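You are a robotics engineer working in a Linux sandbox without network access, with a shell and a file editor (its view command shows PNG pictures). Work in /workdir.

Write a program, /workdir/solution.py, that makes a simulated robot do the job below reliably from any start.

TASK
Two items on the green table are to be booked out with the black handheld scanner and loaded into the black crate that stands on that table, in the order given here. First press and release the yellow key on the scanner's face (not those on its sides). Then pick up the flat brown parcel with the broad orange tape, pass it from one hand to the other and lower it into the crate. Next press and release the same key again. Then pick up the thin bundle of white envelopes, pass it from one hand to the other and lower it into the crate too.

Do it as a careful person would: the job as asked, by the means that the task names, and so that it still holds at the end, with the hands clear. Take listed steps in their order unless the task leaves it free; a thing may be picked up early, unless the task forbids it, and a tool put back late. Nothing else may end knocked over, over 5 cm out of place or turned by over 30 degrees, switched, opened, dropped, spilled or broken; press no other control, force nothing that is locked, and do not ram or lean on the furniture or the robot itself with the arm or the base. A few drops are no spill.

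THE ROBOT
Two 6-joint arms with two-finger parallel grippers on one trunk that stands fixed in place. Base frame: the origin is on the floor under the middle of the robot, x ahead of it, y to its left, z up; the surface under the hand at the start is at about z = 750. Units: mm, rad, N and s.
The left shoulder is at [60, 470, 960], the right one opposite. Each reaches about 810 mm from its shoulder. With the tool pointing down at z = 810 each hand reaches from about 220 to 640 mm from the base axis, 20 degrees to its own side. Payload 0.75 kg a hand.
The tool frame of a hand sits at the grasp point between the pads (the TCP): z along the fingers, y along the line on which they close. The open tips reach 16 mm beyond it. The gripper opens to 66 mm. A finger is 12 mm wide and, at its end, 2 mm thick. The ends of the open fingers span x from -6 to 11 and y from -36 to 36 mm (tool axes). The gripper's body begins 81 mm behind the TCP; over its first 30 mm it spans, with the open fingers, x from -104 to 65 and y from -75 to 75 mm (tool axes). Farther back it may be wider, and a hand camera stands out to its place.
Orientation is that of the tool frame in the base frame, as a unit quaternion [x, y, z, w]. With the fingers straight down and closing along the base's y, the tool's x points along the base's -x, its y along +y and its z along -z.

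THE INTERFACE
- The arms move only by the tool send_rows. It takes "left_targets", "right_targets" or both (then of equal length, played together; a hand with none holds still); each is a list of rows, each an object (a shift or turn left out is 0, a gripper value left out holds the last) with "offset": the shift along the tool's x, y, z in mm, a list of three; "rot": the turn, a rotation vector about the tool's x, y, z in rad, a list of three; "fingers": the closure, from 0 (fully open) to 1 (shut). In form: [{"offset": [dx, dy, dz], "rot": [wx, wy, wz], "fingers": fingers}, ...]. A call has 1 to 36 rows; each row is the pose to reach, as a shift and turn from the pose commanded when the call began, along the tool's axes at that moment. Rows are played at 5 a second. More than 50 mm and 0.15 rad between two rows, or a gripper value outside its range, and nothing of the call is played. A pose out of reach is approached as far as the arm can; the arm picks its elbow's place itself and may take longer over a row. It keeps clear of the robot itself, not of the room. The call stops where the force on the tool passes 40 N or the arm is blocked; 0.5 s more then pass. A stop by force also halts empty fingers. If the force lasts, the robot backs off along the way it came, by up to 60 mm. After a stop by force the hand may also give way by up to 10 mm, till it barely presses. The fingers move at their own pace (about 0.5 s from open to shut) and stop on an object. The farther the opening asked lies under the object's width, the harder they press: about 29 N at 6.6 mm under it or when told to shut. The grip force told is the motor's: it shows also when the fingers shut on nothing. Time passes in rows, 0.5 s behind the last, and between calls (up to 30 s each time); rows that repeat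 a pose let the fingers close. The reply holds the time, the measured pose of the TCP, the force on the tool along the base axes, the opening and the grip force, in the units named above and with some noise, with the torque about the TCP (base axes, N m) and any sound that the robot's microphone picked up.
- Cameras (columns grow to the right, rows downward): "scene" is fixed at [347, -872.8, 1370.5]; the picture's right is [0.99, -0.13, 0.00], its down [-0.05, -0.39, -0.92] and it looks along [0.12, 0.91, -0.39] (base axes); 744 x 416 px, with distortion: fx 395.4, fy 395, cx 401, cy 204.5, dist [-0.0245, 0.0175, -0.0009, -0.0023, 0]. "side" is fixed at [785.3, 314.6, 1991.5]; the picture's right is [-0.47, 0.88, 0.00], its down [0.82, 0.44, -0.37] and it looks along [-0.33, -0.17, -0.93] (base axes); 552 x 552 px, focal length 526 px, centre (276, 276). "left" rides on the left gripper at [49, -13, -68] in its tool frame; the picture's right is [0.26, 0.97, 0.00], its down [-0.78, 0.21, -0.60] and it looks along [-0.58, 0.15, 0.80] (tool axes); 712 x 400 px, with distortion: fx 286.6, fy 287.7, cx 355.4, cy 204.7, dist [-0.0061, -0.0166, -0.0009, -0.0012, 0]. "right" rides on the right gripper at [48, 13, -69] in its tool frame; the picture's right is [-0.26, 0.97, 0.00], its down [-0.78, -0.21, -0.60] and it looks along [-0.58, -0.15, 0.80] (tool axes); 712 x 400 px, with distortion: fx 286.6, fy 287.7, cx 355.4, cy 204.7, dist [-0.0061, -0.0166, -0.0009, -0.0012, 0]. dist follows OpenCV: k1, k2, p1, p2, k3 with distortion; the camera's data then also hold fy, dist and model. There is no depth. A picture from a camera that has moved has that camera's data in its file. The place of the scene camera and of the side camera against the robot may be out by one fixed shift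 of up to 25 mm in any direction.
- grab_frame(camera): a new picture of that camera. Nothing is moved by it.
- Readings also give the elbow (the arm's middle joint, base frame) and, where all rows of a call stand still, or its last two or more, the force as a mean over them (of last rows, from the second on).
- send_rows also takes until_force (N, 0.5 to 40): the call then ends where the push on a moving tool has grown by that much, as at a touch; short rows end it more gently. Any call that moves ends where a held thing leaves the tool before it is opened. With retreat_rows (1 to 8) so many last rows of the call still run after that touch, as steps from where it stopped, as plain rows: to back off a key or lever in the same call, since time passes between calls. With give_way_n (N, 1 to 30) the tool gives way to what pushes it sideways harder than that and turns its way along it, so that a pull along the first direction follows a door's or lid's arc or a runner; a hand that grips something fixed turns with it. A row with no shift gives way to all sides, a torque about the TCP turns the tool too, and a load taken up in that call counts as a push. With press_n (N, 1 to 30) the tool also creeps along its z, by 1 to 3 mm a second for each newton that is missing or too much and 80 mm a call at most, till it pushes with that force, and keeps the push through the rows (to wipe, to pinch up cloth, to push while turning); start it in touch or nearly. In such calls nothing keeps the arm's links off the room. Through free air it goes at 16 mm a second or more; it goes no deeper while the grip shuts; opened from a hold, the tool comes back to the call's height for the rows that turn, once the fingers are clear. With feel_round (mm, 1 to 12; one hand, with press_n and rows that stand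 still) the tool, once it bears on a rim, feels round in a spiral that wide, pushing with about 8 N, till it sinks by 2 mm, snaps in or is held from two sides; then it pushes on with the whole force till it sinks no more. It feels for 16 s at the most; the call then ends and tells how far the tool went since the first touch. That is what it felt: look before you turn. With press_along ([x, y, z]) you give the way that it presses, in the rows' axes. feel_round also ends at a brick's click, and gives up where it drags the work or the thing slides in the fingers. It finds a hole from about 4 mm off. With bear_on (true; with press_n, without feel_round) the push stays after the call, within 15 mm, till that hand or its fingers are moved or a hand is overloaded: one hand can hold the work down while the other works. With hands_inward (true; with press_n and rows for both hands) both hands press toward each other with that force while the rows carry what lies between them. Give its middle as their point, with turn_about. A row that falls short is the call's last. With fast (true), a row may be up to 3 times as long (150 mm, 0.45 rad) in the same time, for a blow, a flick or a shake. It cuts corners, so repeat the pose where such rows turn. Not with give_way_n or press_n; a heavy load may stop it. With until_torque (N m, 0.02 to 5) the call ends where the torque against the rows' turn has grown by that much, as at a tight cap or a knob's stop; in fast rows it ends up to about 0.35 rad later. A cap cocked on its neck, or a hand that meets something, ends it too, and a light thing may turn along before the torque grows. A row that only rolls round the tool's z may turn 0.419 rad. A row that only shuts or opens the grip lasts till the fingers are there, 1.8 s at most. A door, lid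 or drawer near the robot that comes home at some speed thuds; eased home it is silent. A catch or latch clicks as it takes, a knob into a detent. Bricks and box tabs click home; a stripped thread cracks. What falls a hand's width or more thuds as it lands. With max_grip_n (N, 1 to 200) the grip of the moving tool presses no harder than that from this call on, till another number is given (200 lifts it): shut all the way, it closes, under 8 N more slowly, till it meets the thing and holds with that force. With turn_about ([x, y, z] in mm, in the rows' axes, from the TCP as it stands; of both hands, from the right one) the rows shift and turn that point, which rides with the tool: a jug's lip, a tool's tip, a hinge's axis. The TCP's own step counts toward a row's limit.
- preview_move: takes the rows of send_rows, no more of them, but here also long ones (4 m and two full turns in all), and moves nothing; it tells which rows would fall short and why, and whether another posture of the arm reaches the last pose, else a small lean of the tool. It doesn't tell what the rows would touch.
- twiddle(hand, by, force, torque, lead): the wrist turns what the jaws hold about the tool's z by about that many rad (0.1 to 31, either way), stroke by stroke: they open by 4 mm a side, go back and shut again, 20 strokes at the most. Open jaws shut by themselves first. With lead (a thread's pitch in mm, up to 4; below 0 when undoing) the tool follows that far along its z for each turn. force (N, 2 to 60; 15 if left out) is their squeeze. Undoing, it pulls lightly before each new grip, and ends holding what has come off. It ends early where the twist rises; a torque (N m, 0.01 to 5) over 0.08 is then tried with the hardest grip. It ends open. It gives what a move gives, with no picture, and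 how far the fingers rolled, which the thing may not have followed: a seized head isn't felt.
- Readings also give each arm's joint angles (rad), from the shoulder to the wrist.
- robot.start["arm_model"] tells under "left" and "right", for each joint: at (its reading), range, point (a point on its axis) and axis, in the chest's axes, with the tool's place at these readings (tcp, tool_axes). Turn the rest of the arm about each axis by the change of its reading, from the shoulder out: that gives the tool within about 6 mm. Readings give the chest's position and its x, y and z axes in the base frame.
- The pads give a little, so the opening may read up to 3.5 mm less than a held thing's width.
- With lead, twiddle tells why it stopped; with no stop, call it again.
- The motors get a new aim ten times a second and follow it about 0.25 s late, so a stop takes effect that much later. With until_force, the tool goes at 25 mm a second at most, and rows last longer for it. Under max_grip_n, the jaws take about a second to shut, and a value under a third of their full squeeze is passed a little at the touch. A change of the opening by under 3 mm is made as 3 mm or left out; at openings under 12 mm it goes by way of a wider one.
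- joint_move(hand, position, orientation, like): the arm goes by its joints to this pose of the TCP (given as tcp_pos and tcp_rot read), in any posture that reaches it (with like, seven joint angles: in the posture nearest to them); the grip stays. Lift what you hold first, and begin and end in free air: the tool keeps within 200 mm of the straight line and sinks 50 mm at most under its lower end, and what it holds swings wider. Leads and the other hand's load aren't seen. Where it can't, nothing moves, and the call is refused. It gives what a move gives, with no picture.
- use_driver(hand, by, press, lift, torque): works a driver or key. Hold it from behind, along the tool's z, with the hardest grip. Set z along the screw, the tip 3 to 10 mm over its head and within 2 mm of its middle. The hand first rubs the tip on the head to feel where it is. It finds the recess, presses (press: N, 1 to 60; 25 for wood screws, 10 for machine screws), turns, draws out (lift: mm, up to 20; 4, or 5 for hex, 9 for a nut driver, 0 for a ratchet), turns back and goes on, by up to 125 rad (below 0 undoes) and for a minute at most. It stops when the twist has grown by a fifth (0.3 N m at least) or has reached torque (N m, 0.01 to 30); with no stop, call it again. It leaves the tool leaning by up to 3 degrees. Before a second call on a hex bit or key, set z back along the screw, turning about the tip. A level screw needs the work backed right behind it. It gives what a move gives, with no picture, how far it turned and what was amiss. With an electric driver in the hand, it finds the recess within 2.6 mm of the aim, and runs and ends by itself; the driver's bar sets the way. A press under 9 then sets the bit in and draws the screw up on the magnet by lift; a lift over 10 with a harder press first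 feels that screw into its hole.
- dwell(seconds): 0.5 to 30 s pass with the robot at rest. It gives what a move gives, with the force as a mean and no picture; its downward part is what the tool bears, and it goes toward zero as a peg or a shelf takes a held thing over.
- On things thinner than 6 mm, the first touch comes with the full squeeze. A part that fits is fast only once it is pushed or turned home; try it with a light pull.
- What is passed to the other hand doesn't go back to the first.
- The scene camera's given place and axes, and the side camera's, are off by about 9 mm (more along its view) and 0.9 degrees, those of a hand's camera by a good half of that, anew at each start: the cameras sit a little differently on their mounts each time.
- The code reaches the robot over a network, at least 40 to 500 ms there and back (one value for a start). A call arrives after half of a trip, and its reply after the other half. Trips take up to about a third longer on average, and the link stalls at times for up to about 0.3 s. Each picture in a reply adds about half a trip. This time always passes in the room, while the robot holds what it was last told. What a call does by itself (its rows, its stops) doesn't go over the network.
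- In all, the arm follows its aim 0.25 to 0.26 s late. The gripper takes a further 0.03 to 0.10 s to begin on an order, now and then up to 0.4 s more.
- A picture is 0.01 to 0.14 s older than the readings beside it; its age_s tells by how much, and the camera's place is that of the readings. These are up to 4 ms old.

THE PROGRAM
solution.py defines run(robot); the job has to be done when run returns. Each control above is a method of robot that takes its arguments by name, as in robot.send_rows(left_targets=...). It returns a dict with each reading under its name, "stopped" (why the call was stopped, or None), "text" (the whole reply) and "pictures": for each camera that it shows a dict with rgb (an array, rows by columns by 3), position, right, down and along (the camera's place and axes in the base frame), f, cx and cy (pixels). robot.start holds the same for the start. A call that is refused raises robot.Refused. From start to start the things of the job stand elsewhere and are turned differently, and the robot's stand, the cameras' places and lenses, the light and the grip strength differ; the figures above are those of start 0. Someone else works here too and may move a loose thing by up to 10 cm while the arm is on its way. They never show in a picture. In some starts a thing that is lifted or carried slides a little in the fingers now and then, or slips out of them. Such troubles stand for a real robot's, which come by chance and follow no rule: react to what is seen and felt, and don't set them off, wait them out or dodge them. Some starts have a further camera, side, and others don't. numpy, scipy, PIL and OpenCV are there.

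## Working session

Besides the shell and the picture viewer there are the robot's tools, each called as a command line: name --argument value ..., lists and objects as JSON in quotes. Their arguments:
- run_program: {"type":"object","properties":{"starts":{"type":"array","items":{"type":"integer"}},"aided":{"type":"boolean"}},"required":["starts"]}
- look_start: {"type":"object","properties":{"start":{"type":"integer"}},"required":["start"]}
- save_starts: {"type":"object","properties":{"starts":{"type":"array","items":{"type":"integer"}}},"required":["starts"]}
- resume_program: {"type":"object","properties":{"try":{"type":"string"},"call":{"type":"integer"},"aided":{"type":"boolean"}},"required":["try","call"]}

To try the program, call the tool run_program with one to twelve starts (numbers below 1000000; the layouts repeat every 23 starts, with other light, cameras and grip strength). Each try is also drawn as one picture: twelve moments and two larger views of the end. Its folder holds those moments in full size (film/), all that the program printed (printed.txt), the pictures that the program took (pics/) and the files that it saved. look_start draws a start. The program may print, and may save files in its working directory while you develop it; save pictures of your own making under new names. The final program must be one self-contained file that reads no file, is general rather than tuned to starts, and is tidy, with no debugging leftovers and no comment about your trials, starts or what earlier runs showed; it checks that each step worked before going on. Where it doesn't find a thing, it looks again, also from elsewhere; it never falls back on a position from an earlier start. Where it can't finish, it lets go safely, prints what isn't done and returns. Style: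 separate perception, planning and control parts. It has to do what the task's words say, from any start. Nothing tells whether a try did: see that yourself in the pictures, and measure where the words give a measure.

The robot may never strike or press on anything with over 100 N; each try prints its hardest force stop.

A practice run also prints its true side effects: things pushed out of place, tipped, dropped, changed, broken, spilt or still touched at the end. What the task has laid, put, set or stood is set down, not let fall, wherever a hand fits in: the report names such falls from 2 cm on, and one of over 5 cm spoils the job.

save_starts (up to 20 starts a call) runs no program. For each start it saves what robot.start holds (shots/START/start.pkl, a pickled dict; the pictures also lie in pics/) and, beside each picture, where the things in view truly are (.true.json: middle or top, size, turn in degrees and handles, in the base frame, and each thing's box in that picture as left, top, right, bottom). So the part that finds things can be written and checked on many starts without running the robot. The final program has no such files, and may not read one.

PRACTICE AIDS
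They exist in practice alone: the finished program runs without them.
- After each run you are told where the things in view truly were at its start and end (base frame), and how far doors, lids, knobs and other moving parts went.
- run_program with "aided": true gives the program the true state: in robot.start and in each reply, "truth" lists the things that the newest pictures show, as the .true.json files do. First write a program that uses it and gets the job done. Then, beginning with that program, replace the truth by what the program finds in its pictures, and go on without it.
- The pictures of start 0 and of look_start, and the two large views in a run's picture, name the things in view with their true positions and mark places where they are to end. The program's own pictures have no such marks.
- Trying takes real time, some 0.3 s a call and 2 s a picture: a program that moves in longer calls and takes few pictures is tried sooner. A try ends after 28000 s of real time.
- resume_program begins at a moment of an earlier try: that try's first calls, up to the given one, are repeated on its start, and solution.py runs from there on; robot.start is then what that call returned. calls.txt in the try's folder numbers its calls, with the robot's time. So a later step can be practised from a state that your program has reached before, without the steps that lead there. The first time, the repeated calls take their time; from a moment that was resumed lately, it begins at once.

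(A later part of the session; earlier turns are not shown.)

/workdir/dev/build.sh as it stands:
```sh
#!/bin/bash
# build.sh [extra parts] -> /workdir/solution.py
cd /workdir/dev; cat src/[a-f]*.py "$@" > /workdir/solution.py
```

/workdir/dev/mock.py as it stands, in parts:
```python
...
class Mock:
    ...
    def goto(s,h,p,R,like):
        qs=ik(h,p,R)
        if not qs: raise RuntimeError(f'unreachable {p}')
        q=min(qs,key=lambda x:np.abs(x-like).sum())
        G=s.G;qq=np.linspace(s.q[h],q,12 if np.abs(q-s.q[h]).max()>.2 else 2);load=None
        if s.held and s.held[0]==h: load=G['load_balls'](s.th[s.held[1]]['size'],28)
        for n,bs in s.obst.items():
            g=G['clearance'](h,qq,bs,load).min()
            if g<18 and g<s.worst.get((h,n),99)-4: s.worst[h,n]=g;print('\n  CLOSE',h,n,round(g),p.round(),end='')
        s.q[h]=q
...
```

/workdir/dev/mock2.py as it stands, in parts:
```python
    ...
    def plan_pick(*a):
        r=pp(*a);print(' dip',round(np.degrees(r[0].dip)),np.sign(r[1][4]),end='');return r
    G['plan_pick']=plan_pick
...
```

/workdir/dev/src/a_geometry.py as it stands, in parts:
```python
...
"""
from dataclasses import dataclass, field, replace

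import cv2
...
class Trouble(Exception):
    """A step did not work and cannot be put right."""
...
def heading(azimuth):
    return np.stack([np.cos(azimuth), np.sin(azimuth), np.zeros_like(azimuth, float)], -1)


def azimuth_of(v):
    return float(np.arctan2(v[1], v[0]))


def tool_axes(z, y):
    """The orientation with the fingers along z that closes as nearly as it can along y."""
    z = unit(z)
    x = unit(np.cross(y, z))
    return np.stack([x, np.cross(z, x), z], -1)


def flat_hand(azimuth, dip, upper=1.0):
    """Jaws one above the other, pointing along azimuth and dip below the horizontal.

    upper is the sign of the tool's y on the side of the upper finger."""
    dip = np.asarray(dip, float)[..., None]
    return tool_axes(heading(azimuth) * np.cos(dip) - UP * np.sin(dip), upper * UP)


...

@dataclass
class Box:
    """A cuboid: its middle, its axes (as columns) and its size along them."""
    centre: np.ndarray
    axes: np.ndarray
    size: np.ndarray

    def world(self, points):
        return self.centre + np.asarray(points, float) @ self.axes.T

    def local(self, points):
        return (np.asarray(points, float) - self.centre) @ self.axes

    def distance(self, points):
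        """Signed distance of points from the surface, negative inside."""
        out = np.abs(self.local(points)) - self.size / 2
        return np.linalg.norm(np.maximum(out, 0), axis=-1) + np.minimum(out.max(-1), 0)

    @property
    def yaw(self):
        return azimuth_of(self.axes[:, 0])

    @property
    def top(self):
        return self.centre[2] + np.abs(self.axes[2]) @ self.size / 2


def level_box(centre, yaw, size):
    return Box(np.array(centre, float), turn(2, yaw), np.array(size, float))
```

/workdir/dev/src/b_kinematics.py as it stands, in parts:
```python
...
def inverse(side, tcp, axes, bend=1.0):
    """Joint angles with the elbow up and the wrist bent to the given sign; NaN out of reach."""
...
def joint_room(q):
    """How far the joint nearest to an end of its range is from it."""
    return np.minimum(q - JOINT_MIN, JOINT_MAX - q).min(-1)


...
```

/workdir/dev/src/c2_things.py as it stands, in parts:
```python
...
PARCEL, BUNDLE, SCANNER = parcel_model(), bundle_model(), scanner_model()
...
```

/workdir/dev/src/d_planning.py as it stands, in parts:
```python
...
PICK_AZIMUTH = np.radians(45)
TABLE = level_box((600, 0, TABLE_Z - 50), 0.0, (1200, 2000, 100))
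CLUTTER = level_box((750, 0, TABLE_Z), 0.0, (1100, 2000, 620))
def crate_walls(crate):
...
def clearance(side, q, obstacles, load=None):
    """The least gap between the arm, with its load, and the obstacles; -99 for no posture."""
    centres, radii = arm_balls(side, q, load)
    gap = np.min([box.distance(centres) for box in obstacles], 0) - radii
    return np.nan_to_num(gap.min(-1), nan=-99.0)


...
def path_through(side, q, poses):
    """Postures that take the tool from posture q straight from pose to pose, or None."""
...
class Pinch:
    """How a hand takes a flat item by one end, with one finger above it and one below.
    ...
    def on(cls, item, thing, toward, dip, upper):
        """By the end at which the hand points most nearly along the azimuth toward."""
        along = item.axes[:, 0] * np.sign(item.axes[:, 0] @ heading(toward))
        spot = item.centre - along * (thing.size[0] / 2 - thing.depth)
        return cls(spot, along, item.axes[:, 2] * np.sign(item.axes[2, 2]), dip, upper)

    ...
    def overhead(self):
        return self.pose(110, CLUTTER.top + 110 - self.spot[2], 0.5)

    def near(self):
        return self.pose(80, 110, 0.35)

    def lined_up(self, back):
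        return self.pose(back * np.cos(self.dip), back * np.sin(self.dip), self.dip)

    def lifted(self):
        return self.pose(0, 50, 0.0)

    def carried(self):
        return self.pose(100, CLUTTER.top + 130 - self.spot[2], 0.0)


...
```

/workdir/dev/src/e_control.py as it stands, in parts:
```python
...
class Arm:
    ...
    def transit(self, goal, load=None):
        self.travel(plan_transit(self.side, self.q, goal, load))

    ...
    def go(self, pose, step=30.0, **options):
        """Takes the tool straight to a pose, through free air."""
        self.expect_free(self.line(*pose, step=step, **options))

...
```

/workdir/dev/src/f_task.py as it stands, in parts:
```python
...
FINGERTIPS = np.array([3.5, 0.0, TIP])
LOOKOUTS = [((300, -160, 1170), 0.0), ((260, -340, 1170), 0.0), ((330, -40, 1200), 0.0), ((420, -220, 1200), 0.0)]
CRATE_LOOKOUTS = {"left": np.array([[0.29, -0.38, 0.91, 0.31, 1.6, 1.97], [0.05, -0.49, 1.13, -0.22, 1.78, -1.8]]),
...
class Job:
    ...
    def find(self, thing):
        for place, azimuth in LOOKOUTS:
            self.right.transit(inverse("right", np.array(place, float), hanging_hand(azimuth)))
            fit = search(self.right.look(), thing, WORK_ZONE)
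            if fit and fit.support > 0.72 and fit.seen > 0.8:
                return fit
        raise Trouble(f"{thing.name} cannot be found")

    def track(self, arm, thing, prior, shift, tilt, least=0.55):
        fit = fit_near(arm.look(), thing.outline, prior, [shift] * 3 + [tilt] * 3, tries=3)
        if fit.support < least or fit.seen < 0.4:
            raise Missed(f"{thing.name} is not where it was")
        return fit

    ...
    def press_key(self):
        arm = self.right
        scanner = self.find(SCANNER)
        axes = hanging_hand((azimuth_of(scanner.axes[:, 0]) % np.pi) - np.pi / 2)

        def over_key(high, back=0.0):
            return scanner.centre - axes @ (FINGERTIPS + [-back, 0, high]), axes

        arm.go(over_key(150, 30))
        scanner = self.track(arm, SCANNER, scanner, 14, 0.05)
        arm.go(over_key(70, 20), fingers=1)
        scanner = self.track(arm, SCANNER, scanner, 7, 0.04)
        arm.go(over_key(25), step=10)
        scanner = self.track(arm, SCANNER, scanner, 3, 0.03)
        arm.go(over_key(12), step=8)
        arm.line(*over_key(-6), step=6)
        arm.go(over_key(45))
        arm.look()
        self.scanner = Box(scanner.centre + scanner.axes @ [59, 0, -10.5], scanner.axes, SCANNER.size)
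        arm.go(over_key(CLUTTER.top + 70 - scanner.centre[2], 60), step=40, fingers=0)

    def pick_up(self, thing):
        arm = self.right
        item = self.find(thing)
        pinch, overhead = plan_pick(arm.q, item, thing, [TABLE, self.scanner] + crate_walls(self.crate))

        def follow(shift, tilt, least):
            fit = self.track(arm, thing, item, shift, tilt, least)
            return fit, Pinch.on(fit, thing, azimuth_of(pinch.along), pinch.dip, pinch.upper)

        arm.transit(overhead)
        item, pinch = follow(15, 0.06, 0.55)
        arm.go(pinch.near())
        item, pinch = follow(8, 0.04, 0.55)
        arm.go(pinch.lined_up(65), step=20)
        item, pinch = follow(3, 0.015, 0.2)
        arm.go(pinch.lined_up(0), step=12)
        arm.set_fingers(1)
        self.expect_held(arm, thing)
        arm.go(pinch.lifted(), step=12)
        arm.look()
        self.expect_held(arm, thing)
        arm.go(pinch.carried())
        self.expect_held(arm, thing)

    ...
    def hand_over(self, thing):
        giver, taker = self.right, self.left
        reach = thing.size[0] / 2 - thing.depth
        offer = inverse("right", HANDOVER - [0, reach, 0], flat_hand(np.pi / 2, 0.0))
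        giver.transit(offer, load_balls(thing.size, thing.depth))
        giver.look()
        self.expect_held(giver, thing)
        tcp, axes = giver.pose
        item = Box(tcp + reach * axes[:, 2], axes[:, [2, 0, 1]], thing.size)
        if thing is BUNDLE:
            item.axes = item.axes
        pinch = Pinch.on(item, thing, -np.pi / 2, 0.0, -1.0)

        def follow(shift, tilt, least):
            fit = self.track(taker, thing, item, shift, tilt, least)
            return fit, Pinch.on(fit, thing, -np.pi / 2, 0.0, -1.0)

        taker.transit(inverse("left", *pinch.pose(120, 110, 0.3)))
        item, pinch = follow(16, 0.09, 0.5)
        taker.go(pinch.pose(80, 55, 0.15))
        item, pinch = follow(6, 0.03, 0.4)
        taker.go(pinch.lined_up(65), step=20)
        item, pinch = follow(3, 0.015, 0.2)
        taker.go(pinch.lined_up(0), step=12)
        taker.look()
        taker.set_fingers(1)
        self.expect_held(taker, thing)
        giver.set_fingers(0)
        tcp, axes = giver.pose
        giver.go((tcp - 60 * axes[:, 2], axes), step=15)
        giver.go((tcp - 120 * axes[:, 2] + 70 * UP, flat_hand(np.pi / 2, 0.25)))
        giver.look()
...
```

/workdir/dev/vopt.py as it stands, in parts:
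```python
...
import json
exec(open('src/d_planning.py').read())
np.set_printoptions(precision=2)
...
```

```bash
cd /workdir/dev; cat > feas4.py <<'E'
import numpy as np,json,glob
exec(''.join(open(f).read() for f in sorted(glob.glob('/workdir/dev/src/[a-d]*.py'))))
np.set_printoptions(precision=2,suppress=True,linewidth=190)
for o in ([0,-50,0],[-50,-50,0],[0,50,0]):
  for th,c,yaw in ((PARCEL,[380,-350,890],np.pi/2),(BUNDLE,[666,-120,848],0)):
    p=Pinch.on(level_box(np.add(o,c),yaw,th.size),th,PICK_AZIMUTH,0.0 if th is PARCEL else .17,1.0)
    print(o,th.name)
    for n,po in (('over',p.overhead()),('near',p.near()),('65',p.lined_up(65)),('0',p.lined_up(0)),('lift',p.lifted()),('carried',p.carried())):
        print('   ',n,po[0].round(),inverse('right',*po,1),inverse('right',*po,-1))
E
python feas4.py
```

```text
[0, -50, 0] the parcel
    over [ 338. -584. 1170.] [nan nan nan nan nan nan] [nan nan nan nan nan nan]
    near [ 364. -554. 1000.] [-0.73  0.32  1.8   0.85  1.93 -0.82] [nan nan nan nan nan nan]
    65 [ 380. -539.  890.] [-0.7   0.75  1.79  0.96  1.94 -1.09] [nan nan nan nan nan nan]
    0 [ 380. -474.  890.] [-0.57  0.69  1.96  1.06  1.83 -1.14] [-0.57  0.69  1.96 -2.08 -1.83  2.  ]
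    lift [ 372. -474.  940.] [-0.58  0.53  2.01  1.08  1.88 -1.05] [nan nan nan nan nan nan]
    carried [ 335. -574. 1190.] [nan nan nan nan nan nan] [nan nan nan nan nan nan]
[0, -50, 0] the envelopes
    over [ 468. -122. 1170.] [ 0.98  0.21  1.28 -0.95  1.11  2.76] [ 0.98  0.21  1.28  2.19 -1.11 -0.38]
    near [ 498. -154.  958.] [ 0.9   0.39  1.86 -1.7   0.84 -2.54] [ 0.9   0.39  1.86  1.44 -0.84  0.61]
    65 [ 513. -168.  859.] [ 0.87  0.71  1.89 -2.12  1.07 -2.04] [ 0.87  0.71  1.89  1.02 -1.07  1.1 ]
    0 [ 578. -170.  848.] [ 0.75  0.82  1.68 -2.19  0.97 -2.09] [ 0.75  0.82  1.68  0.96 -0.97  1.05]
    lift [ 578. -162.  898.] [ 0.77  0.78  1.68 -2.25  1.1  -2.08] [ 0.77  0.78  1.68  0.89 -1.1   1.06]
    carried [ 478. -119. 1190.] [ 1.02  0.2   1.55 -1.68  1.03 -2.94] [ 1.02  0.2   1.55  1.46 -1.03  0.21]
[-50, -50, 0] the parcel
    over [ 288. -584. 1170.] [nan nan nan nan nan nan] [nan nan nan nan nan nan]
    near [ 314. -554. 1000.] [-0.82  0.22  1.95  0.76  1.95 -0.92] [nan nan nan nan nan nan]
    65 [ 330. -539.  890.] [-0.78  0.69  1.95  0.85  1.92 -1.2 ] [nan nan nan nan nan nan]
    0 [ 330. -474.  890.] [-0.65  0.63  2.12  0.96  1.8  -1.25] [-0.65  0.63  2.12 -2.18 -1.8   1.89]
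    lift [ 322. -474.  940.] [-0.66  0.46  2.17  0.97  1.87 -1.16] [nan nan nan nan nan nan]
    carried [ 285. -574. 1190.] [nan nan nan nan nan nan] [nan nan nan nan nan nan]
[-50, -50, 0] the envelopes
    over [ 418. -122. 1170.] [ 1.09  0.11  1.41 -1.    1.18  2.85] [ 1.09  0.11  1.41  2.14 -1.18 -0.29]
    near [ 448. -154.  958.] [ 1.01  0.32  1.98 -1.67  0.92 -2.48] [ 1.01  0.32  1.98  1.47 -0.92  0.66]
    65 [ 463. -168.  859.] [ 0.97  0.66  2.02 -2.05  1.16 -1.99] [ 0.97  0.66  2.02  1.09 -1.16  1.15]
    0 [ 528. -170.  848.] [ 0.84  0.75  1.84 -2.15  1.06 -2.03] [ 0.84  0.75  1.84  0.99 -1.06  1.11]
    lift [ 528. -162.  898.] [ 0.85  0.71  1.84 -2.2   1.2  -2.04] [ 0.85  0.71  1.84  0.94 -1.2   1.11]
    carried [ 428. -119. 1190.] [ 1.13  0.12  1.65 -1.67  1.13 -2.92] [ 1.13  0.12  1.65  1.47 -1.13  0.22]
[0, 50, 0] the parcel
    over [ 338. -484. 1170.] [-0.6  -0.08  1.64  0.99  2.09 -0.31] [nan nan nan nan nan nan]
    near [ 364. -454. 1000.] [-0.51  0.16  2.04  0.98  1.74 -0.78] [-0.51  0.16  2.04 -2.16 -1.74  2.36]
    65 [ 380. -439.  890.] [-0.49  0.66  2.03  1.13  1.78 -1.17] [-0.49  0.66  2.03 -2.01 -1.78  1.97]
    0 [ 380. -374.  890.] [-0.31  0.63  2.13  1.28  1.69 -1.2 ] [-0.31  0.63  2.13 -1.86 -1.69  1.94]
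    lift [ 372. -374.  940.] [-0.32  0.46  2.19  1.29  1.72 -1.09] [-0.32  0.46  2.19 -1.85 -1.72  2.05]
    carried [ 335. -474. 1190.] [-0.64 -0.03  1.84  1.4   2.19 -0.3 ] [nan nan nan nan nan nan]
[0, 50, 0] the envelopes
    over [ 468.  -22. 1170.] [ 1.09  0.61  0.65 -0.93  1.33  2.62] [ 1.09  0.61  0.65  2.21 -1.33 -0.52]
    near [498. -54. 958.] [ 1.03  0.62  1.45 -1.48  0.94 -2.77] [ 1.03  0.62  1.45  1.66 -0.94  0.37]
    65 [513. -68. 859.] [ 1.    0.87  1.5  -1.88  1.06 -2.31] [ 1.    0.87  1.5   1.26 -1.06  0.83]
    0 [578. -70. 848.] [ 0.9   0.99  1.28 -1.91  0.95 -2.39] [ 0.9   0.99  1.28  1.24 -0.95  0.75]
    lift [578. -62. 898.] [ 0.91  0.96  1.27 -2.02  1.06 -2.36] [ 0.91  0.96  1.27  1.12 -1.06  0.78]
    carried [ 478.  -19. 1190.] [nan nan nan nan nan nan] [ 1.12  0.52  1.05  1.57 -1.12  0.  ]
```

```bash
cd /workdir/dev; python - <<'E'
s=open('src/d_planning.py').read()
a=s.index('@dataclass\nclass Pinch');b=s.index('@dataclass\nclass SetDown')
s=s[:a]+'''@dataclass
class Pinch:
    """How a hand takes a flat item by one end, with one finger above it and one below.

    The hand points along the item, most nearly toward an azimuth and dipping by dip. upper is as
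    for flat_hand. It comes down from, and goes up to, retreat behind that end."""
    thing: Thing
    item: Box
    toward: float
    upper: float
    dip: float = 0.0
    retreat: float = 0.0

    def pose(self, back, high, dip):
        """A pose back from the pinch and high over it, and so far aside that the camera sees the item."""
        along, _, up = self.item.axes.T
        along, up = along * np.sign(along @ heading(self.toward)), up * np.sign(up[2])
        axes = tool_axes(along * np.cos(dip) - up * np.sin(dip), self.upper * up)
        back += self.thing.size[0] / 2 - self.thing.depth
        return self.item.centre - back * along + high * up + 0.15 * min(high, 110) * axes[:, 0], axes

    def overhead(self):
        return self.pose(self.retreat, CLUTTER.top + 110 - self.item.centre[2], 0.5)

    def near(self):
        return self.pose(80, 110, 0.35)

    def lined_up(self, back):
        tcp, axes = self.pose(0, 0, self.dip)
        return tcp - back * axes[:, 2], axes

    def lifted(self):
        return self.pose(0, 50, 0.0)

    def carried(self):
        return self.pose(self.retreat, CLUTTER.top + 120 - self.item.centre[2], 0.0)


def plan_pick(start, thing, item, obstacles):
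    """The flattest pinch that the right arm can make, and the overhead posture to begin it from."""
    for dip, toward, retreat in product(np.radians([0, 5, 10, 15, 20, 25]), np.radians([45, 225]), (110, 50, -10, -70)):
        pinch = Pinch(thing, item, toward, 1.0, dip, retreat)
        overheads = [inverse("right", *pinch.overhead(), bend) for bend in (1.0, -1.0)]
        for overhead in sorted((q for q in overheads if not np.isnan(q[0])), key=lambda q: np.abs(q - start).sum()):
            path = path_through("right", overhead, [pinch.near(), pinch.lined_up(65), pinch.lined_up(0),
                                                    pinch.lifted(), pinch.carried()])
            if (path is not None and joint_room(path).min() > 0.12 and np.abs(path[:, [3, 5]]).max() < 2.6
                    and np.abs(path[:, 4]).min() > 0.2 and clearance("right", path, obstacles).min() > 18):
                return pinch, overhead
    raise Trouble(f"the right hand cannot get at an end of {thing.name}")


'''+s[b:]
open('src/d_planning.py','w').write(s)
s=open('src/a_geometry.py').read()
s=s.replace("from dataclasses import dataclass, field, replace\n","from dataclasses import dataclass, replace\nfrom itertools import product\n")
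open('src/a_geometry.py','w').write(s)
s=open('src/f_task.py').read()
s=s.replace('''        item = self.find(thing)
        pinch, overhead = plan_pick(arm.q, item, thing, [TABLE, self.scanner] + crate_walls(self.crate))

        def follow(shift, tilt, least):
            fit = self.track(arm, thing, item, shift, tilt, least)
            return fit, Pinch.on(fit, thing, azimuth_of(pinch.along), pinch.dip, pinch.upper)

        arm.transit(overhead)
        item, pinch = follow(15, 0.06, 0.55)
        arm.go(pinch.near())
        item, pinch = follow(8, 0.04, 0.55)
        arm.go(pinch.lined_up(65), step=20)
        item, pinch = follow(3, 0.015, 0.2)
''','''        item = self.find(thing)
        pinch, overhead = plan_pick(arm.q, thing, item, [TABLE, self.scanner] + crate_walls(self.crate))
        arm.transit(overhead)
        arm.go(pinch.near())
        pinch.item = self.track(arm, thing, pinch.item, 14, 0.06, 0.55)
        arm.go(pinch.lined_up(65), step=20)
        pinch.item = self.track(arm, thing, pinch.item, 4, 0.02, 0.2)
''')
a=s.index("        if thing is BUNDLE:");b=s.index("        taker.go(pinch.lined_up(0)")
s=s[:a]+'''        pinch = Pinch(thing, item, -np.pi / 2, -1.0)
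        taker.transit(inverse("left", *pinch.pose(100, 110, 0.35)))
        pinch.item = self.track(taker, thing, pinch.item, 16, 0.09, 0.5)
        taker.go(pinch.pose(80, 55, 0.15))
        pinch.item = self.track(taker, thing, pinch.item, 6, 0.03, 0.4)
        taker.go(pinch.lined_up(65), step=20)
        pinch.item = self.track(taker, thing, pinch.item, 3, 0.015, 0.2)
'''+s[b:]
s=s.replace('''        arm.go(over_key(CLUTTER.top + 70 - scanner.centre[2], 60), step=40, fingers=0)
''','''        arm.go(over_key(150, 30), step=40, fingers=0)
        arm.go(lookout, step=40)
''').replace('''        scanner = self.find(SCANNER)
''','''        scanner = self.find(SCANNER)
        lookout = arm.pose
''')
s=s.replace("LOOKOUTS = [((300, -160, 1170), 0.0), ((260, -340, 1170), 0.0), ((330, -40, 1200), 0.0), ((420, -220, 1200), 0.0)]","LOOKOUTS = [((300, -170, 1160), 0.0), ((250, -340, 1160), 0.0), ((230, -90, 1150), 0.3), ((420, -300, 1160), 0.0)]")
open('src/f_task.py','w').write(s)
s=open('mock.py').read()
s=s.replace("if g<18 and","if (n not in ('scanner','table') or R[2,2]>-.98) and g<18 and")
open('mock.py','w').write(s)
s=open('mock2.py').read()
s=s.replace("np.sign(r[1][4]),","np.sign(r[1][4]),r[0].retreat,")
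open('mock2.py','w').write(s)
E
python mock2.py $(seq 0 22)
```

```text
Traceback (most recent call last):
  File "/workdir/dev/mock2.py", line 8, in <module>
    m=Mock(int(i));N={'the parcel':'orange-taped parcel','the envelopes':'bundle of envelopes','the scanner':'front scan key'}
  File "/workdir/dev/mock.py", line 13, in __init__
    G=s.G={};exec(''.join(open(f'/workdir/dev/src/{n}.py').read() for n in ('a_geometry','b_kinematics','d_planning')),G);lb=G['level_box'];c=th['upper black crate']
             ~~~~^^^^^^^^^^^^^^^^^^^^^^^^^^^^^^^^^^^^^^^^^^^^^^^^^^^^^^^^^^^^^^^^^^^^^^^^^^^^^^^^^^^^^^^^^^^^^^^^^^^^^^^^
  File "<string>", line 339, in <module>
  File "<string>", line 344, in Pinch
NameError: name 'Thing' is not defined
```

```bash
cd /workdir/dev; sed -i "s/for n in ('a_geometry','b_kinematics','d_planning')/for n in ('a_geometry','b_kinematics','c1_fitting','c2_things','d_planning')/" mock.py; python mock2.py $(seq 0 22) 2>&1 | cut -c1-200 | head -70
```

```text
start 0 dip 0 1.0 -10
  CLOSE right upright 14 [ 382. -423.  899.]
  CLOSE right upright 3 [ 382. -423.  899.]
  CLOSE left table 18 [653. 283. 919.]
  CLOSE left table 10 [653. 283. 912.]
  CLOSE left table 2 [653. 283. 904.]
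  CLOSE left table -6 [653. 283. 896.]
  CLOSE left table -14 [653. 283. 888.] dip 10 -1.0 110
  CLOSE right heldp 14 [ 571. -118.  856.]
  CLOSE right heldp 4 [ 581. -118.  854.]
  CLOSE right tall -4 [ 581. -118.  854.]
  CLOSE right heldp -22 [ 581. -118.  854.]
  CLOSE left table -18 [671. 266. 899.] t 174 cpu 3
start 1 dip 0 1.0 -10
  CLOSE right upright 14 [ 331. -373.  896.]
  CLOSE right upright 0 [ 331. -373.  896.]
  CLOSE left table 17 [578. 338. 919.]
  CLOSE left table 9 [578. 338. 911.]
  CLOSE left table 1 [578. 337. 904.]
  CLOSE left table -6 [578. 337. 896.]
  CLOSE left table -14 [577. 337. 888.] dip 10 -1.0 110
  CLOSE right heldp 14 [521. -67. 856.]
  CLOSE right heldp 4 [531. -67. 853.]
  CLOSE right tall -3 [531. -67. 853.]
  CLOSE right heldp -23 [531. -67. 853.]
  CLOSE left table -19 [573. 325. 898.] t 175 cpu 3
start 2 dip 0 1.0 -70
  CLOSE right upright 15 [ 382. -473.  899.]
  CLOSE right upright 3 [ 382. -473.  899.]
  CLOSE left table 17 [591. 237. 919.]
  CLOSE left table 9 [591. 237. 911.]
  CLOSE left table 1 [591. 236. 904.]
  CLOSE left table -6 [591. 236. 896.]
  CLOSE left table -14 [590. 236. 888.] dip 10 -1.0 110
  CLOSE right heldp 14 [ 571. -168.  855.]
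  CLOSE right heldp 4 [ 581. -168.  853.]
  CLOSE right tall -4 [ 581. -168.  853.]
  CLOSE right heldp -23 [ 581. -168.  853.]
  CLOSE left crate 16 [606. 239. 976.]
  CLOSE left table -19 [602. 239. 898.] t 180 cpu 3
start 3 dip 0 1.0 -70
  CLOSE right upright 15 [ 382. -473.  899.]
  CLOSE right upright 3 [ 382. -473.  899.]
  CLOSE left table 18 [655. 248. 920.]
  CLOSE left table 10 [655. 248. 912.]
  CLOSE left table 2 [655. 247. 904.]
  CLOSE left table -6 [655. 247. 896.]
  CLOSE left crate 16 [654. 247. 889.]
  CLOSE left table -13 [654. 247. 889.] dip 10 -1.0 110
  CLOSE right heldp 14 [ 571. -168.  855.]
  CLOSE right heldp 4 [ 581. -168.  853.]
  CLOSE right tall -4 [ 581. -168.  853.]
  CLOSE right heldp -23 [ 581. -168.  853.]
  CLOSE left table -18 [663. 237. 899.] t 173 cpu 2
start 4 dip 0 1.0 -70
  CLOSE right upright 15 [ 332. -473.  897.]
  CLOSE right upright 0 [ 332. -473.  897.]
  CLOSE left table 18 [639. 231. 919.]
  CLOSE left table 10 [639. 231. 912.]
  CLOSE left table 2 [638. 230. 904.]
  CLOSE left table -6 [638. 230. 896.]
  CLOSE left table -14 [638. 229. 888.] dip 10 -1.0 110
  CLOSE right heldp 15 [ 521. -167.  854.]
  CLOSE right heldp 5 [ 531. -168.  851.]
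  CLOSE right tall -3 [ 531. -168.  851.]
  CLOSE right heldp -23 [ 531. -168.  851.]
  CLOSE left table -18 [658. 257. 899.] t 173 cpu 3
start 5 dip 0 1.0 -70
  CLOSE right upright 15 [ 332. -473.  897.]
  CLOSE right upright 0 [ 332. -473.  897.]
```

```bash
cd /workdir/dev; python - <<'E'
s=open('mock.py').read()
s=s.replace("g=G['clearance'](h,qq,bs,load).min()","g=G['clearance'](h,qq,bs,load if n in ('crate','big','scanner') else None).min()").replace("g<18 and","g<13 and").replace("if (n not in","if n!='heldp' and (n not in")
open('mock.py','w').write(s)
E
python mock2.py $(seq 0 22) 2>&1 | cut -c1-200 | head -50; ./build.sh devlog.py
```

```text
start 0 dip 0 1.0 -10 dip 10 -1.0 110 t 174 cpu 3
start 1 dip 0 1.0 -10 dip 10 -1.0 110 t 175 cpu 3
start 2 dip 0 1.0 -70 dip 10 -1.0 110 t 180 cpu 3
start 3 dip 0 1.0 -70 dip 10 -1.0 110 t 173 cpu 2
start 4 dip 0 1.0 -70 dip 10 -1.0 110 t 173 cpu 2
start 5 dip 0 1.0 -70
  CLOSE left crate 12 [602. 134. 889.] dip 10 -1.0 110 t 172 cpu 2
start 6 dip 0 1.0 -10 dip 10 -1.0 110 t 180 cpu 3
start 7 dip 0 1.0 -70 dip 10 -1.0 110 t 178 cpu 2
start 8 dip 0 1.0 -10 dip 10 -1.0 110 t 174 cpu 2
start 9 dip 0 1.0 -10 dip 10 -1.0 110 t 175 cpu 2
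start 10 dip 0 1.0 -70 dip 10 -1.0 110 t 175 cpu 2
start 11 dip 0 1.0 -70
  CLOSE left crate 11 [651. 231. 885.] dip 10 -1.0 110 t 171 cpu 2
start 12 dip 0 1.0 -70 dip 10 -1.0 110 t 178 cpu 3
start 13 dip 0 1.0 -10
  CLOSE left crate 11 [662. 245. 889.] dip 10 -1.0 110 t 174 cpu 3
start 14 dip 0 1.0 -10 dip 10 -1.0 110 t 179 cpu 3
start 15 dip 0 1.0 -10 dip 10 -1.0 110 t 173 cpu 3
start 16 dip 0 1.0 -10 dip 10 -1.0 110 t 175 cpu 3
start 17 dip 0 1.0 -70 dip 10 -1.0 110 t 178 cpu 3
start 18 dip 0 1.0 -10 dip 10 -1.0 110 t 174 cpu 3
start 19 dip 0 1.0 -70 dip 10 -1.0 110 t 176 cpu 3
start 20 dip 0 1.0 -70 dip 10 -1.0 110 t 176 cpu 3
start 21 dip 0 1.0 -10 dip 10 -1.0 110 t 174 cpu 3
start 22 dip 0 1.0 -10 dip 10 -1.0 110 t 173 cpu 3
```

run_program --starts '[1,2]' --aided true

```text
start 1: the program ran to its end; ended at 172 s after 97 calls; force stops 1, the hardest at 40 N; side effects: envelope bundle is still touched; picture: runs/015_start1/film.png
truly, at the start (base frame, mm): front scan key middle [410.0, -89.0, 770.0], slid to -0.0 (shut 0.0, open 1.0); orange-taped parcel middle [330.0, -300.0, 890.0], turned -90.0 degrees; upper black crate middle [573.0, 378.0, 901.0], turned -95.0 degrees; bundle of envelopes middle [616.0, -70.0, 848.0], turned 0.0 degrees; big parcel middle [608.0, -338.0, 988.0], turned -66.0 degrees; small upright parcel middle [330.0, -300.0, 812.0], turned -90.0 degrees
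truly, at the end (base frame, mm): front scan key middle [411.0, -85.0, 770.0], slid to -0.0 (shut 0.0, open 1.0); orange-taped parcel middle [553.0, 330.0, 772.0], turned -86.0 degrees; upper black crate middle [573.0, 378.0, 901.0], turned -95.0 degrees; bundle of envelopes middle [617.0, -69.0, 848.0], turned 0.0 degrees; held parcel middle [620.0, -100.0, 795.0], turned -90.0 degrees; handheld scanner middle [410.0, -26.0, 760.0], turned 1.0 degrees; tall parcel middle [793.0, -43.0, 878.0], turned -50.0 degrees; square parcel middle [596.0, -324.0, 839.0], turned -60.0 degrees; grey parcel middle [764.0, -265.0, 859.0], turned -60.0 degrees; black mailer bag middle [836.0, -37.0, 766.0]; big parcel middle [608.0, -338.0, 988.0], turned -66.0 degrees; small upright parcel middle [330.0, -300.0, 812.0], turned -90.0 degrees; low parcel middle [773.0, -272.0, 780.0], turned -60.0 degrees; patterned parcel middle [934.0, -86.0, 885.0], turned -71.0 degrees
truly, parts that move: front scan key slides from 0 (shut) to 1 (open) mm: -0 at the start, -0 to 1 on the way, -0 at the end; left scan key slides from 0 (shut) to 1 (open) mm: -0 at the start, -0 to -0 on the way, -0 at the end; right scan key slides from 0 (shut) to 1 (open) mm: -0 at the start, -0 to -0 on the way, -0 at the end; scanner power key slides from 0 (shut) to 1 (open) mm: -0 at the start, -0 to -0 on the way, -0 at the end
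 send_ r p=[417.6, -93.7, 846.0] F=[-2.7, -2.4, -8.2] w=0.0 {'heard': 'click', 'stops so far': '1, the hardest at 40 N'}
  [79] pic 34 press_key right
[80] 141.7 press_key send_ r p=[386.9, -94.6, 951.3] F=[-0.4, -2.5, -8.0] w=65.9 {'stops so far': '1, the hardest at 40 N'}
[81] 143.5 press_key send_ r p=[302.4, -169.3, 1165.0] F=[-0.8, -2.1, -10.3] w=65.9 {'stops so far': '1, the hardest at 40 N'}
[82] 144.2 find.e send_ r p=[300.5, -170.6, 1168.9] F=[9.6, 11.2, 7.4] w=65.9 {'stops so far': '1, the hardest at 40 N'}
  [83] pic 35 find.e right
      FIT search bundle sup 0.87 seen 0.79 [604.4 -76.9 832. ] yaw 0 up [-1.7  0.2] err [-11.6  -6.9 -16. ]
[84] 148.2 find.e send_ r p=[251.5, -338.5, 1166.8] F=[9.3, 7.1, 11.6] w=65.9 {'stops so far': '1, the hardest at 40 N'}
  [85] pic 36 find.e right
      FIT search bundle sup 0.44 seen 0.38 [389.5 137.6 844.6] yaw -8 up [0.1 0.5] err [-226.5  207.6   -3.4]
[86] 152.4 find.e send_ r p=[231.7, -92.4, 1157.9] F=[-9.9, -20.5, -17.2] w=65.9 {'stops so far': '1, the hardest at 40 N'}
  [87] pic 37 find.e right
      FIT search bundle sup 0.88 seen 0.99 [612.4 -81.3 834.2] yaw 0 up [0.9 0.4] err [ -3.6 -11.3 -13.8]
      PLAN pick dip 25.0 [ 11.4   3.1  11.1  21.7 -12.8  -3.6]
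[88] 159.4 pick_up.e send_ r p=[260.4, 119.9, 1349.6] F=[2.2, 1.4, 4.4] w=65.9 {'stops so far': '1, the hardest at 40 N'}
[89] 160.9 pick_up.e joint r p=[375.8, 72.5, 1338.8] F=[0.7, 3.1, 3.0] w=65.9 {'stops so far': '1, the hardest at 40 N'}
[90] 164.1 pick_up.e send_ r p=[415.8, -62.2, 1165.7] F=[-4.1, -9.1, -3.2] w=65.9 {'stops so far': '1, the hardest at 40 N'}
[91] 166.4 pick_up.e send_ r p=[445.4, -66.0, 944.8] F=[0.1, 4.8, 5.0] w=65.9 {'stops so far': '1, the hardest at 40 N'}
  [92] pic 38 pick_up.e right
      FIT fit_near bundle sup 0.96 seen 0.74 [628.7 -68.6 835.3] yaw 0 up [2.4 0.1] d [16.3 12.7  1.1] err [ 12.7   1.4 -12.7]
[93] 168.4 pick_up.e send_ r p=[482.3, -69.2, 866.4] F=[-10.8, -14.0, 5.5] w=65.9 {'stops so far': '1, the hardest at 40 N'}
  [94] pic 39 pick_up.e right
      FIT fit_near bundle sup 0.93 seen 0.47 [632.4 -68.5 838. ] yaw -1 up [ 2.4 -0.4] d [3.6 0.1 2.7] err [ 16.4   1.5 -10. ]
[95] 170.7 pick_up.e send_ r p=[542.8, -67.2, 838.3] F=[-12.3, -15.2, 5.4] w=65.9 {'stops so far': '1, the hardest at 40 N'}
[96] 171.9 pick_up.e send_ r p=[546.4, -66.6, 843.1] F=[-9.0, -10.2, 6.0] w=30.8 {'stops so far': '1, the hardest at 40 N'}
  [97] pic 40 expect_held.e right
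Not done: the right hand does not hold the envelopes

start 2: the program ran to its end; ended at 122 s after 55 calls; force stops 0; side effects: none; picture: runs/015_start2/film.png
truly, at the start (base frame, mm): front scan key middle [460.0, -189.0, 770.0], slid to -0.0 (shut 0.0, open 1.0); orange-taped parcel middle [380.0, -400.0, 890.0], turned -90.0 degrees; upper black crate middle [520.0, 222.0, 901.0], turned 18.0 degrees; bundle of envelopes middle [666.0, -170.0, 848.0], turned 0.0 degrees; small upright parcel middle [380.0, -400.0, 812.0], turned -90.0 degrees; big parcel middle [658.0, -438.0, 988.0], turned -66.0 degrees
truly, at the end (base frame, mm): front scan key middle [460.0, -189.0, 770.0], slid to -0.0 (shut 0.0, open 1.0); orange-taped parcel middle [612.0, 278.0, 772.0], turned -42.0 degrees; upper black crate middle [520.0, 222.0, 901.0], turned 18.0 degrees; bundle of envelopes middle [666.0, -170.0, 848.0], turned 0.0 degrees; small upright parcel middle [380.0, -400.0, 812.0], turned -90.0 degrees
truly, parts that move: front scan key slides from 0 (shut) to 1 (open) mm: -0 at the start, -0 to 0.4 on the way, -0 at the end; left scan key slides from 0 (shut) to 1 (open) mm: -0 at the start, -0 to -0 on the way, -0 at the end
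943.0] -> [360.0, -324.0, 1185.0] -90.0 1 [1168.0, 1203.0]
[36] 88.7 hand_over.p send_ r p=[339.3, -73.1, 1231.4] F=[-0.1, -2.5, -7.5] w=29.8 
      moved orange-taped [360.0, -324.0, 1185.0] -> [342.0, -4.0, 1239.0] -92.0 0 [1223.0, 1256.0]
  [37] pic 17 hand_over.p right
[38] 95.7 hand_over.p send_ l p=[320.6, 175.4, 1337.2] F=[1.9, 1.4, 6.4] w=66.0 
      moved orange-taped [342.0, -4.0, 1239.0] -> [342.0, -3.0, 1242.0] -92.0 1 [1225.0, 1259.0]
  [39] pic 18 hand_over.p left
      FIT fit_near orange sup 0.76 seen 0.94 [ 341.4   -3.5 1220.6] yaw 87 up [-0.6 -3.5] d [ 1.8 -4.1 -9.4] err [ -0.6  -0.5 -21.4]
[40] 97.8 hand_over.p send_ l p=[340.1, 146.3, 1285.3] F=[1.9, 1.6, 6.0] w=66.0 
  [41] pic 19 hand_over.p left
      FIT fit_near orange sup 0.67 seen 0.84 [ 334.3   -6.4 1224.5] yaw 86 up [-0.6 -4.1] d [-7.2 -2.9  3.9] err [ -6.7  -3.4 -18.5]
[42] 99.8 hand_over.p send_ l p=[341.6, 131.6, 1236.3] F=[1.6, 2.0, 5.5] w=66.0 
  [43] pic 20 hand_over.p left
      FIT fit_near orange sup 0.80 seen 0.79 [ 331.1  -10.6 1226.9] yaw 86 up [-1.3 -4.1] d [-3.2 -4.3  2.4] err [ -9.9  -7.6 -16.1]
[44] 102.5 hand_over.p send_ l p=[334.4, 61.9, 1235.8] F=[-9.5, 8.3, -5.4] w=66.0 
  [45] pic 21 hand_over.p left
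[46] 104.5 hand_over.p send_ l p=[334.6, 61.3, 1236.2] F=[-8.9, 8.6, -0.1] w=29.6 
[47] 105.8 hand_over.p send_ r p=[338.5, -72.1, 1237.9] F=[4.0, 0.7, 0.2] w=65.6 
[48] 107.3 hand_over.p send_ r p=[337.4, -132.1, 1237.5] F=[12.8, 8.2, 4.0] w=65.6 
[49] 108.8 hand_over.p send_ r p=[335.5, -193.1, 1308.1] F=[-11.8, -1.6, -10.8] w=65.6 
  [50] pic 22 hand_over.p right
  [51] pic 23 hand_over.p left
[52] 113.4 hand_over.p send_ r p=[259.4, -338.5, 1202.4] F=[3.8, 1.5, -5.3] w=65.6 
      PLAN down rest [592.7 244.2 771.5] 20 touch [605.7 248.8 909.1] finish [515.7 216.7 844.4] q [ 5.4  5.8 11.9 -5.4 10.2 26.6]
[53] 119.3 set_down.p send_ l p=[523.9, 241.7, 1206.7] F=[-14.1, 6.9, -11.1] w=29.9 
      moved orange-taped [342.0, -4.0, 1243.0] -> [572.0, 224.0, 1162.0] -23.0 41 [1082.0, 1242.0]
  [54] pic 24 set_down.p left
[55] 121.7 set_down.p send_ l p=[574.5, 236.3, 1082.9] F=[4.4, -3.0, -4.2] w=0.0 {'stopped': 'stopped in row 6 (left hand): the held thing left the tool; the commanded pose is now the measured one', 'heard': 'thud'}
      moved orange-taped [573.0, 225.0, 1163.0] -> [612.0, 278.0, 772.0] -42.0 0 [756.0, 787.0]
Not done: the left arm was stopped: stopped in row 6 (left hand): the held thing left the tool; the commanded pose is now the measured one
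```

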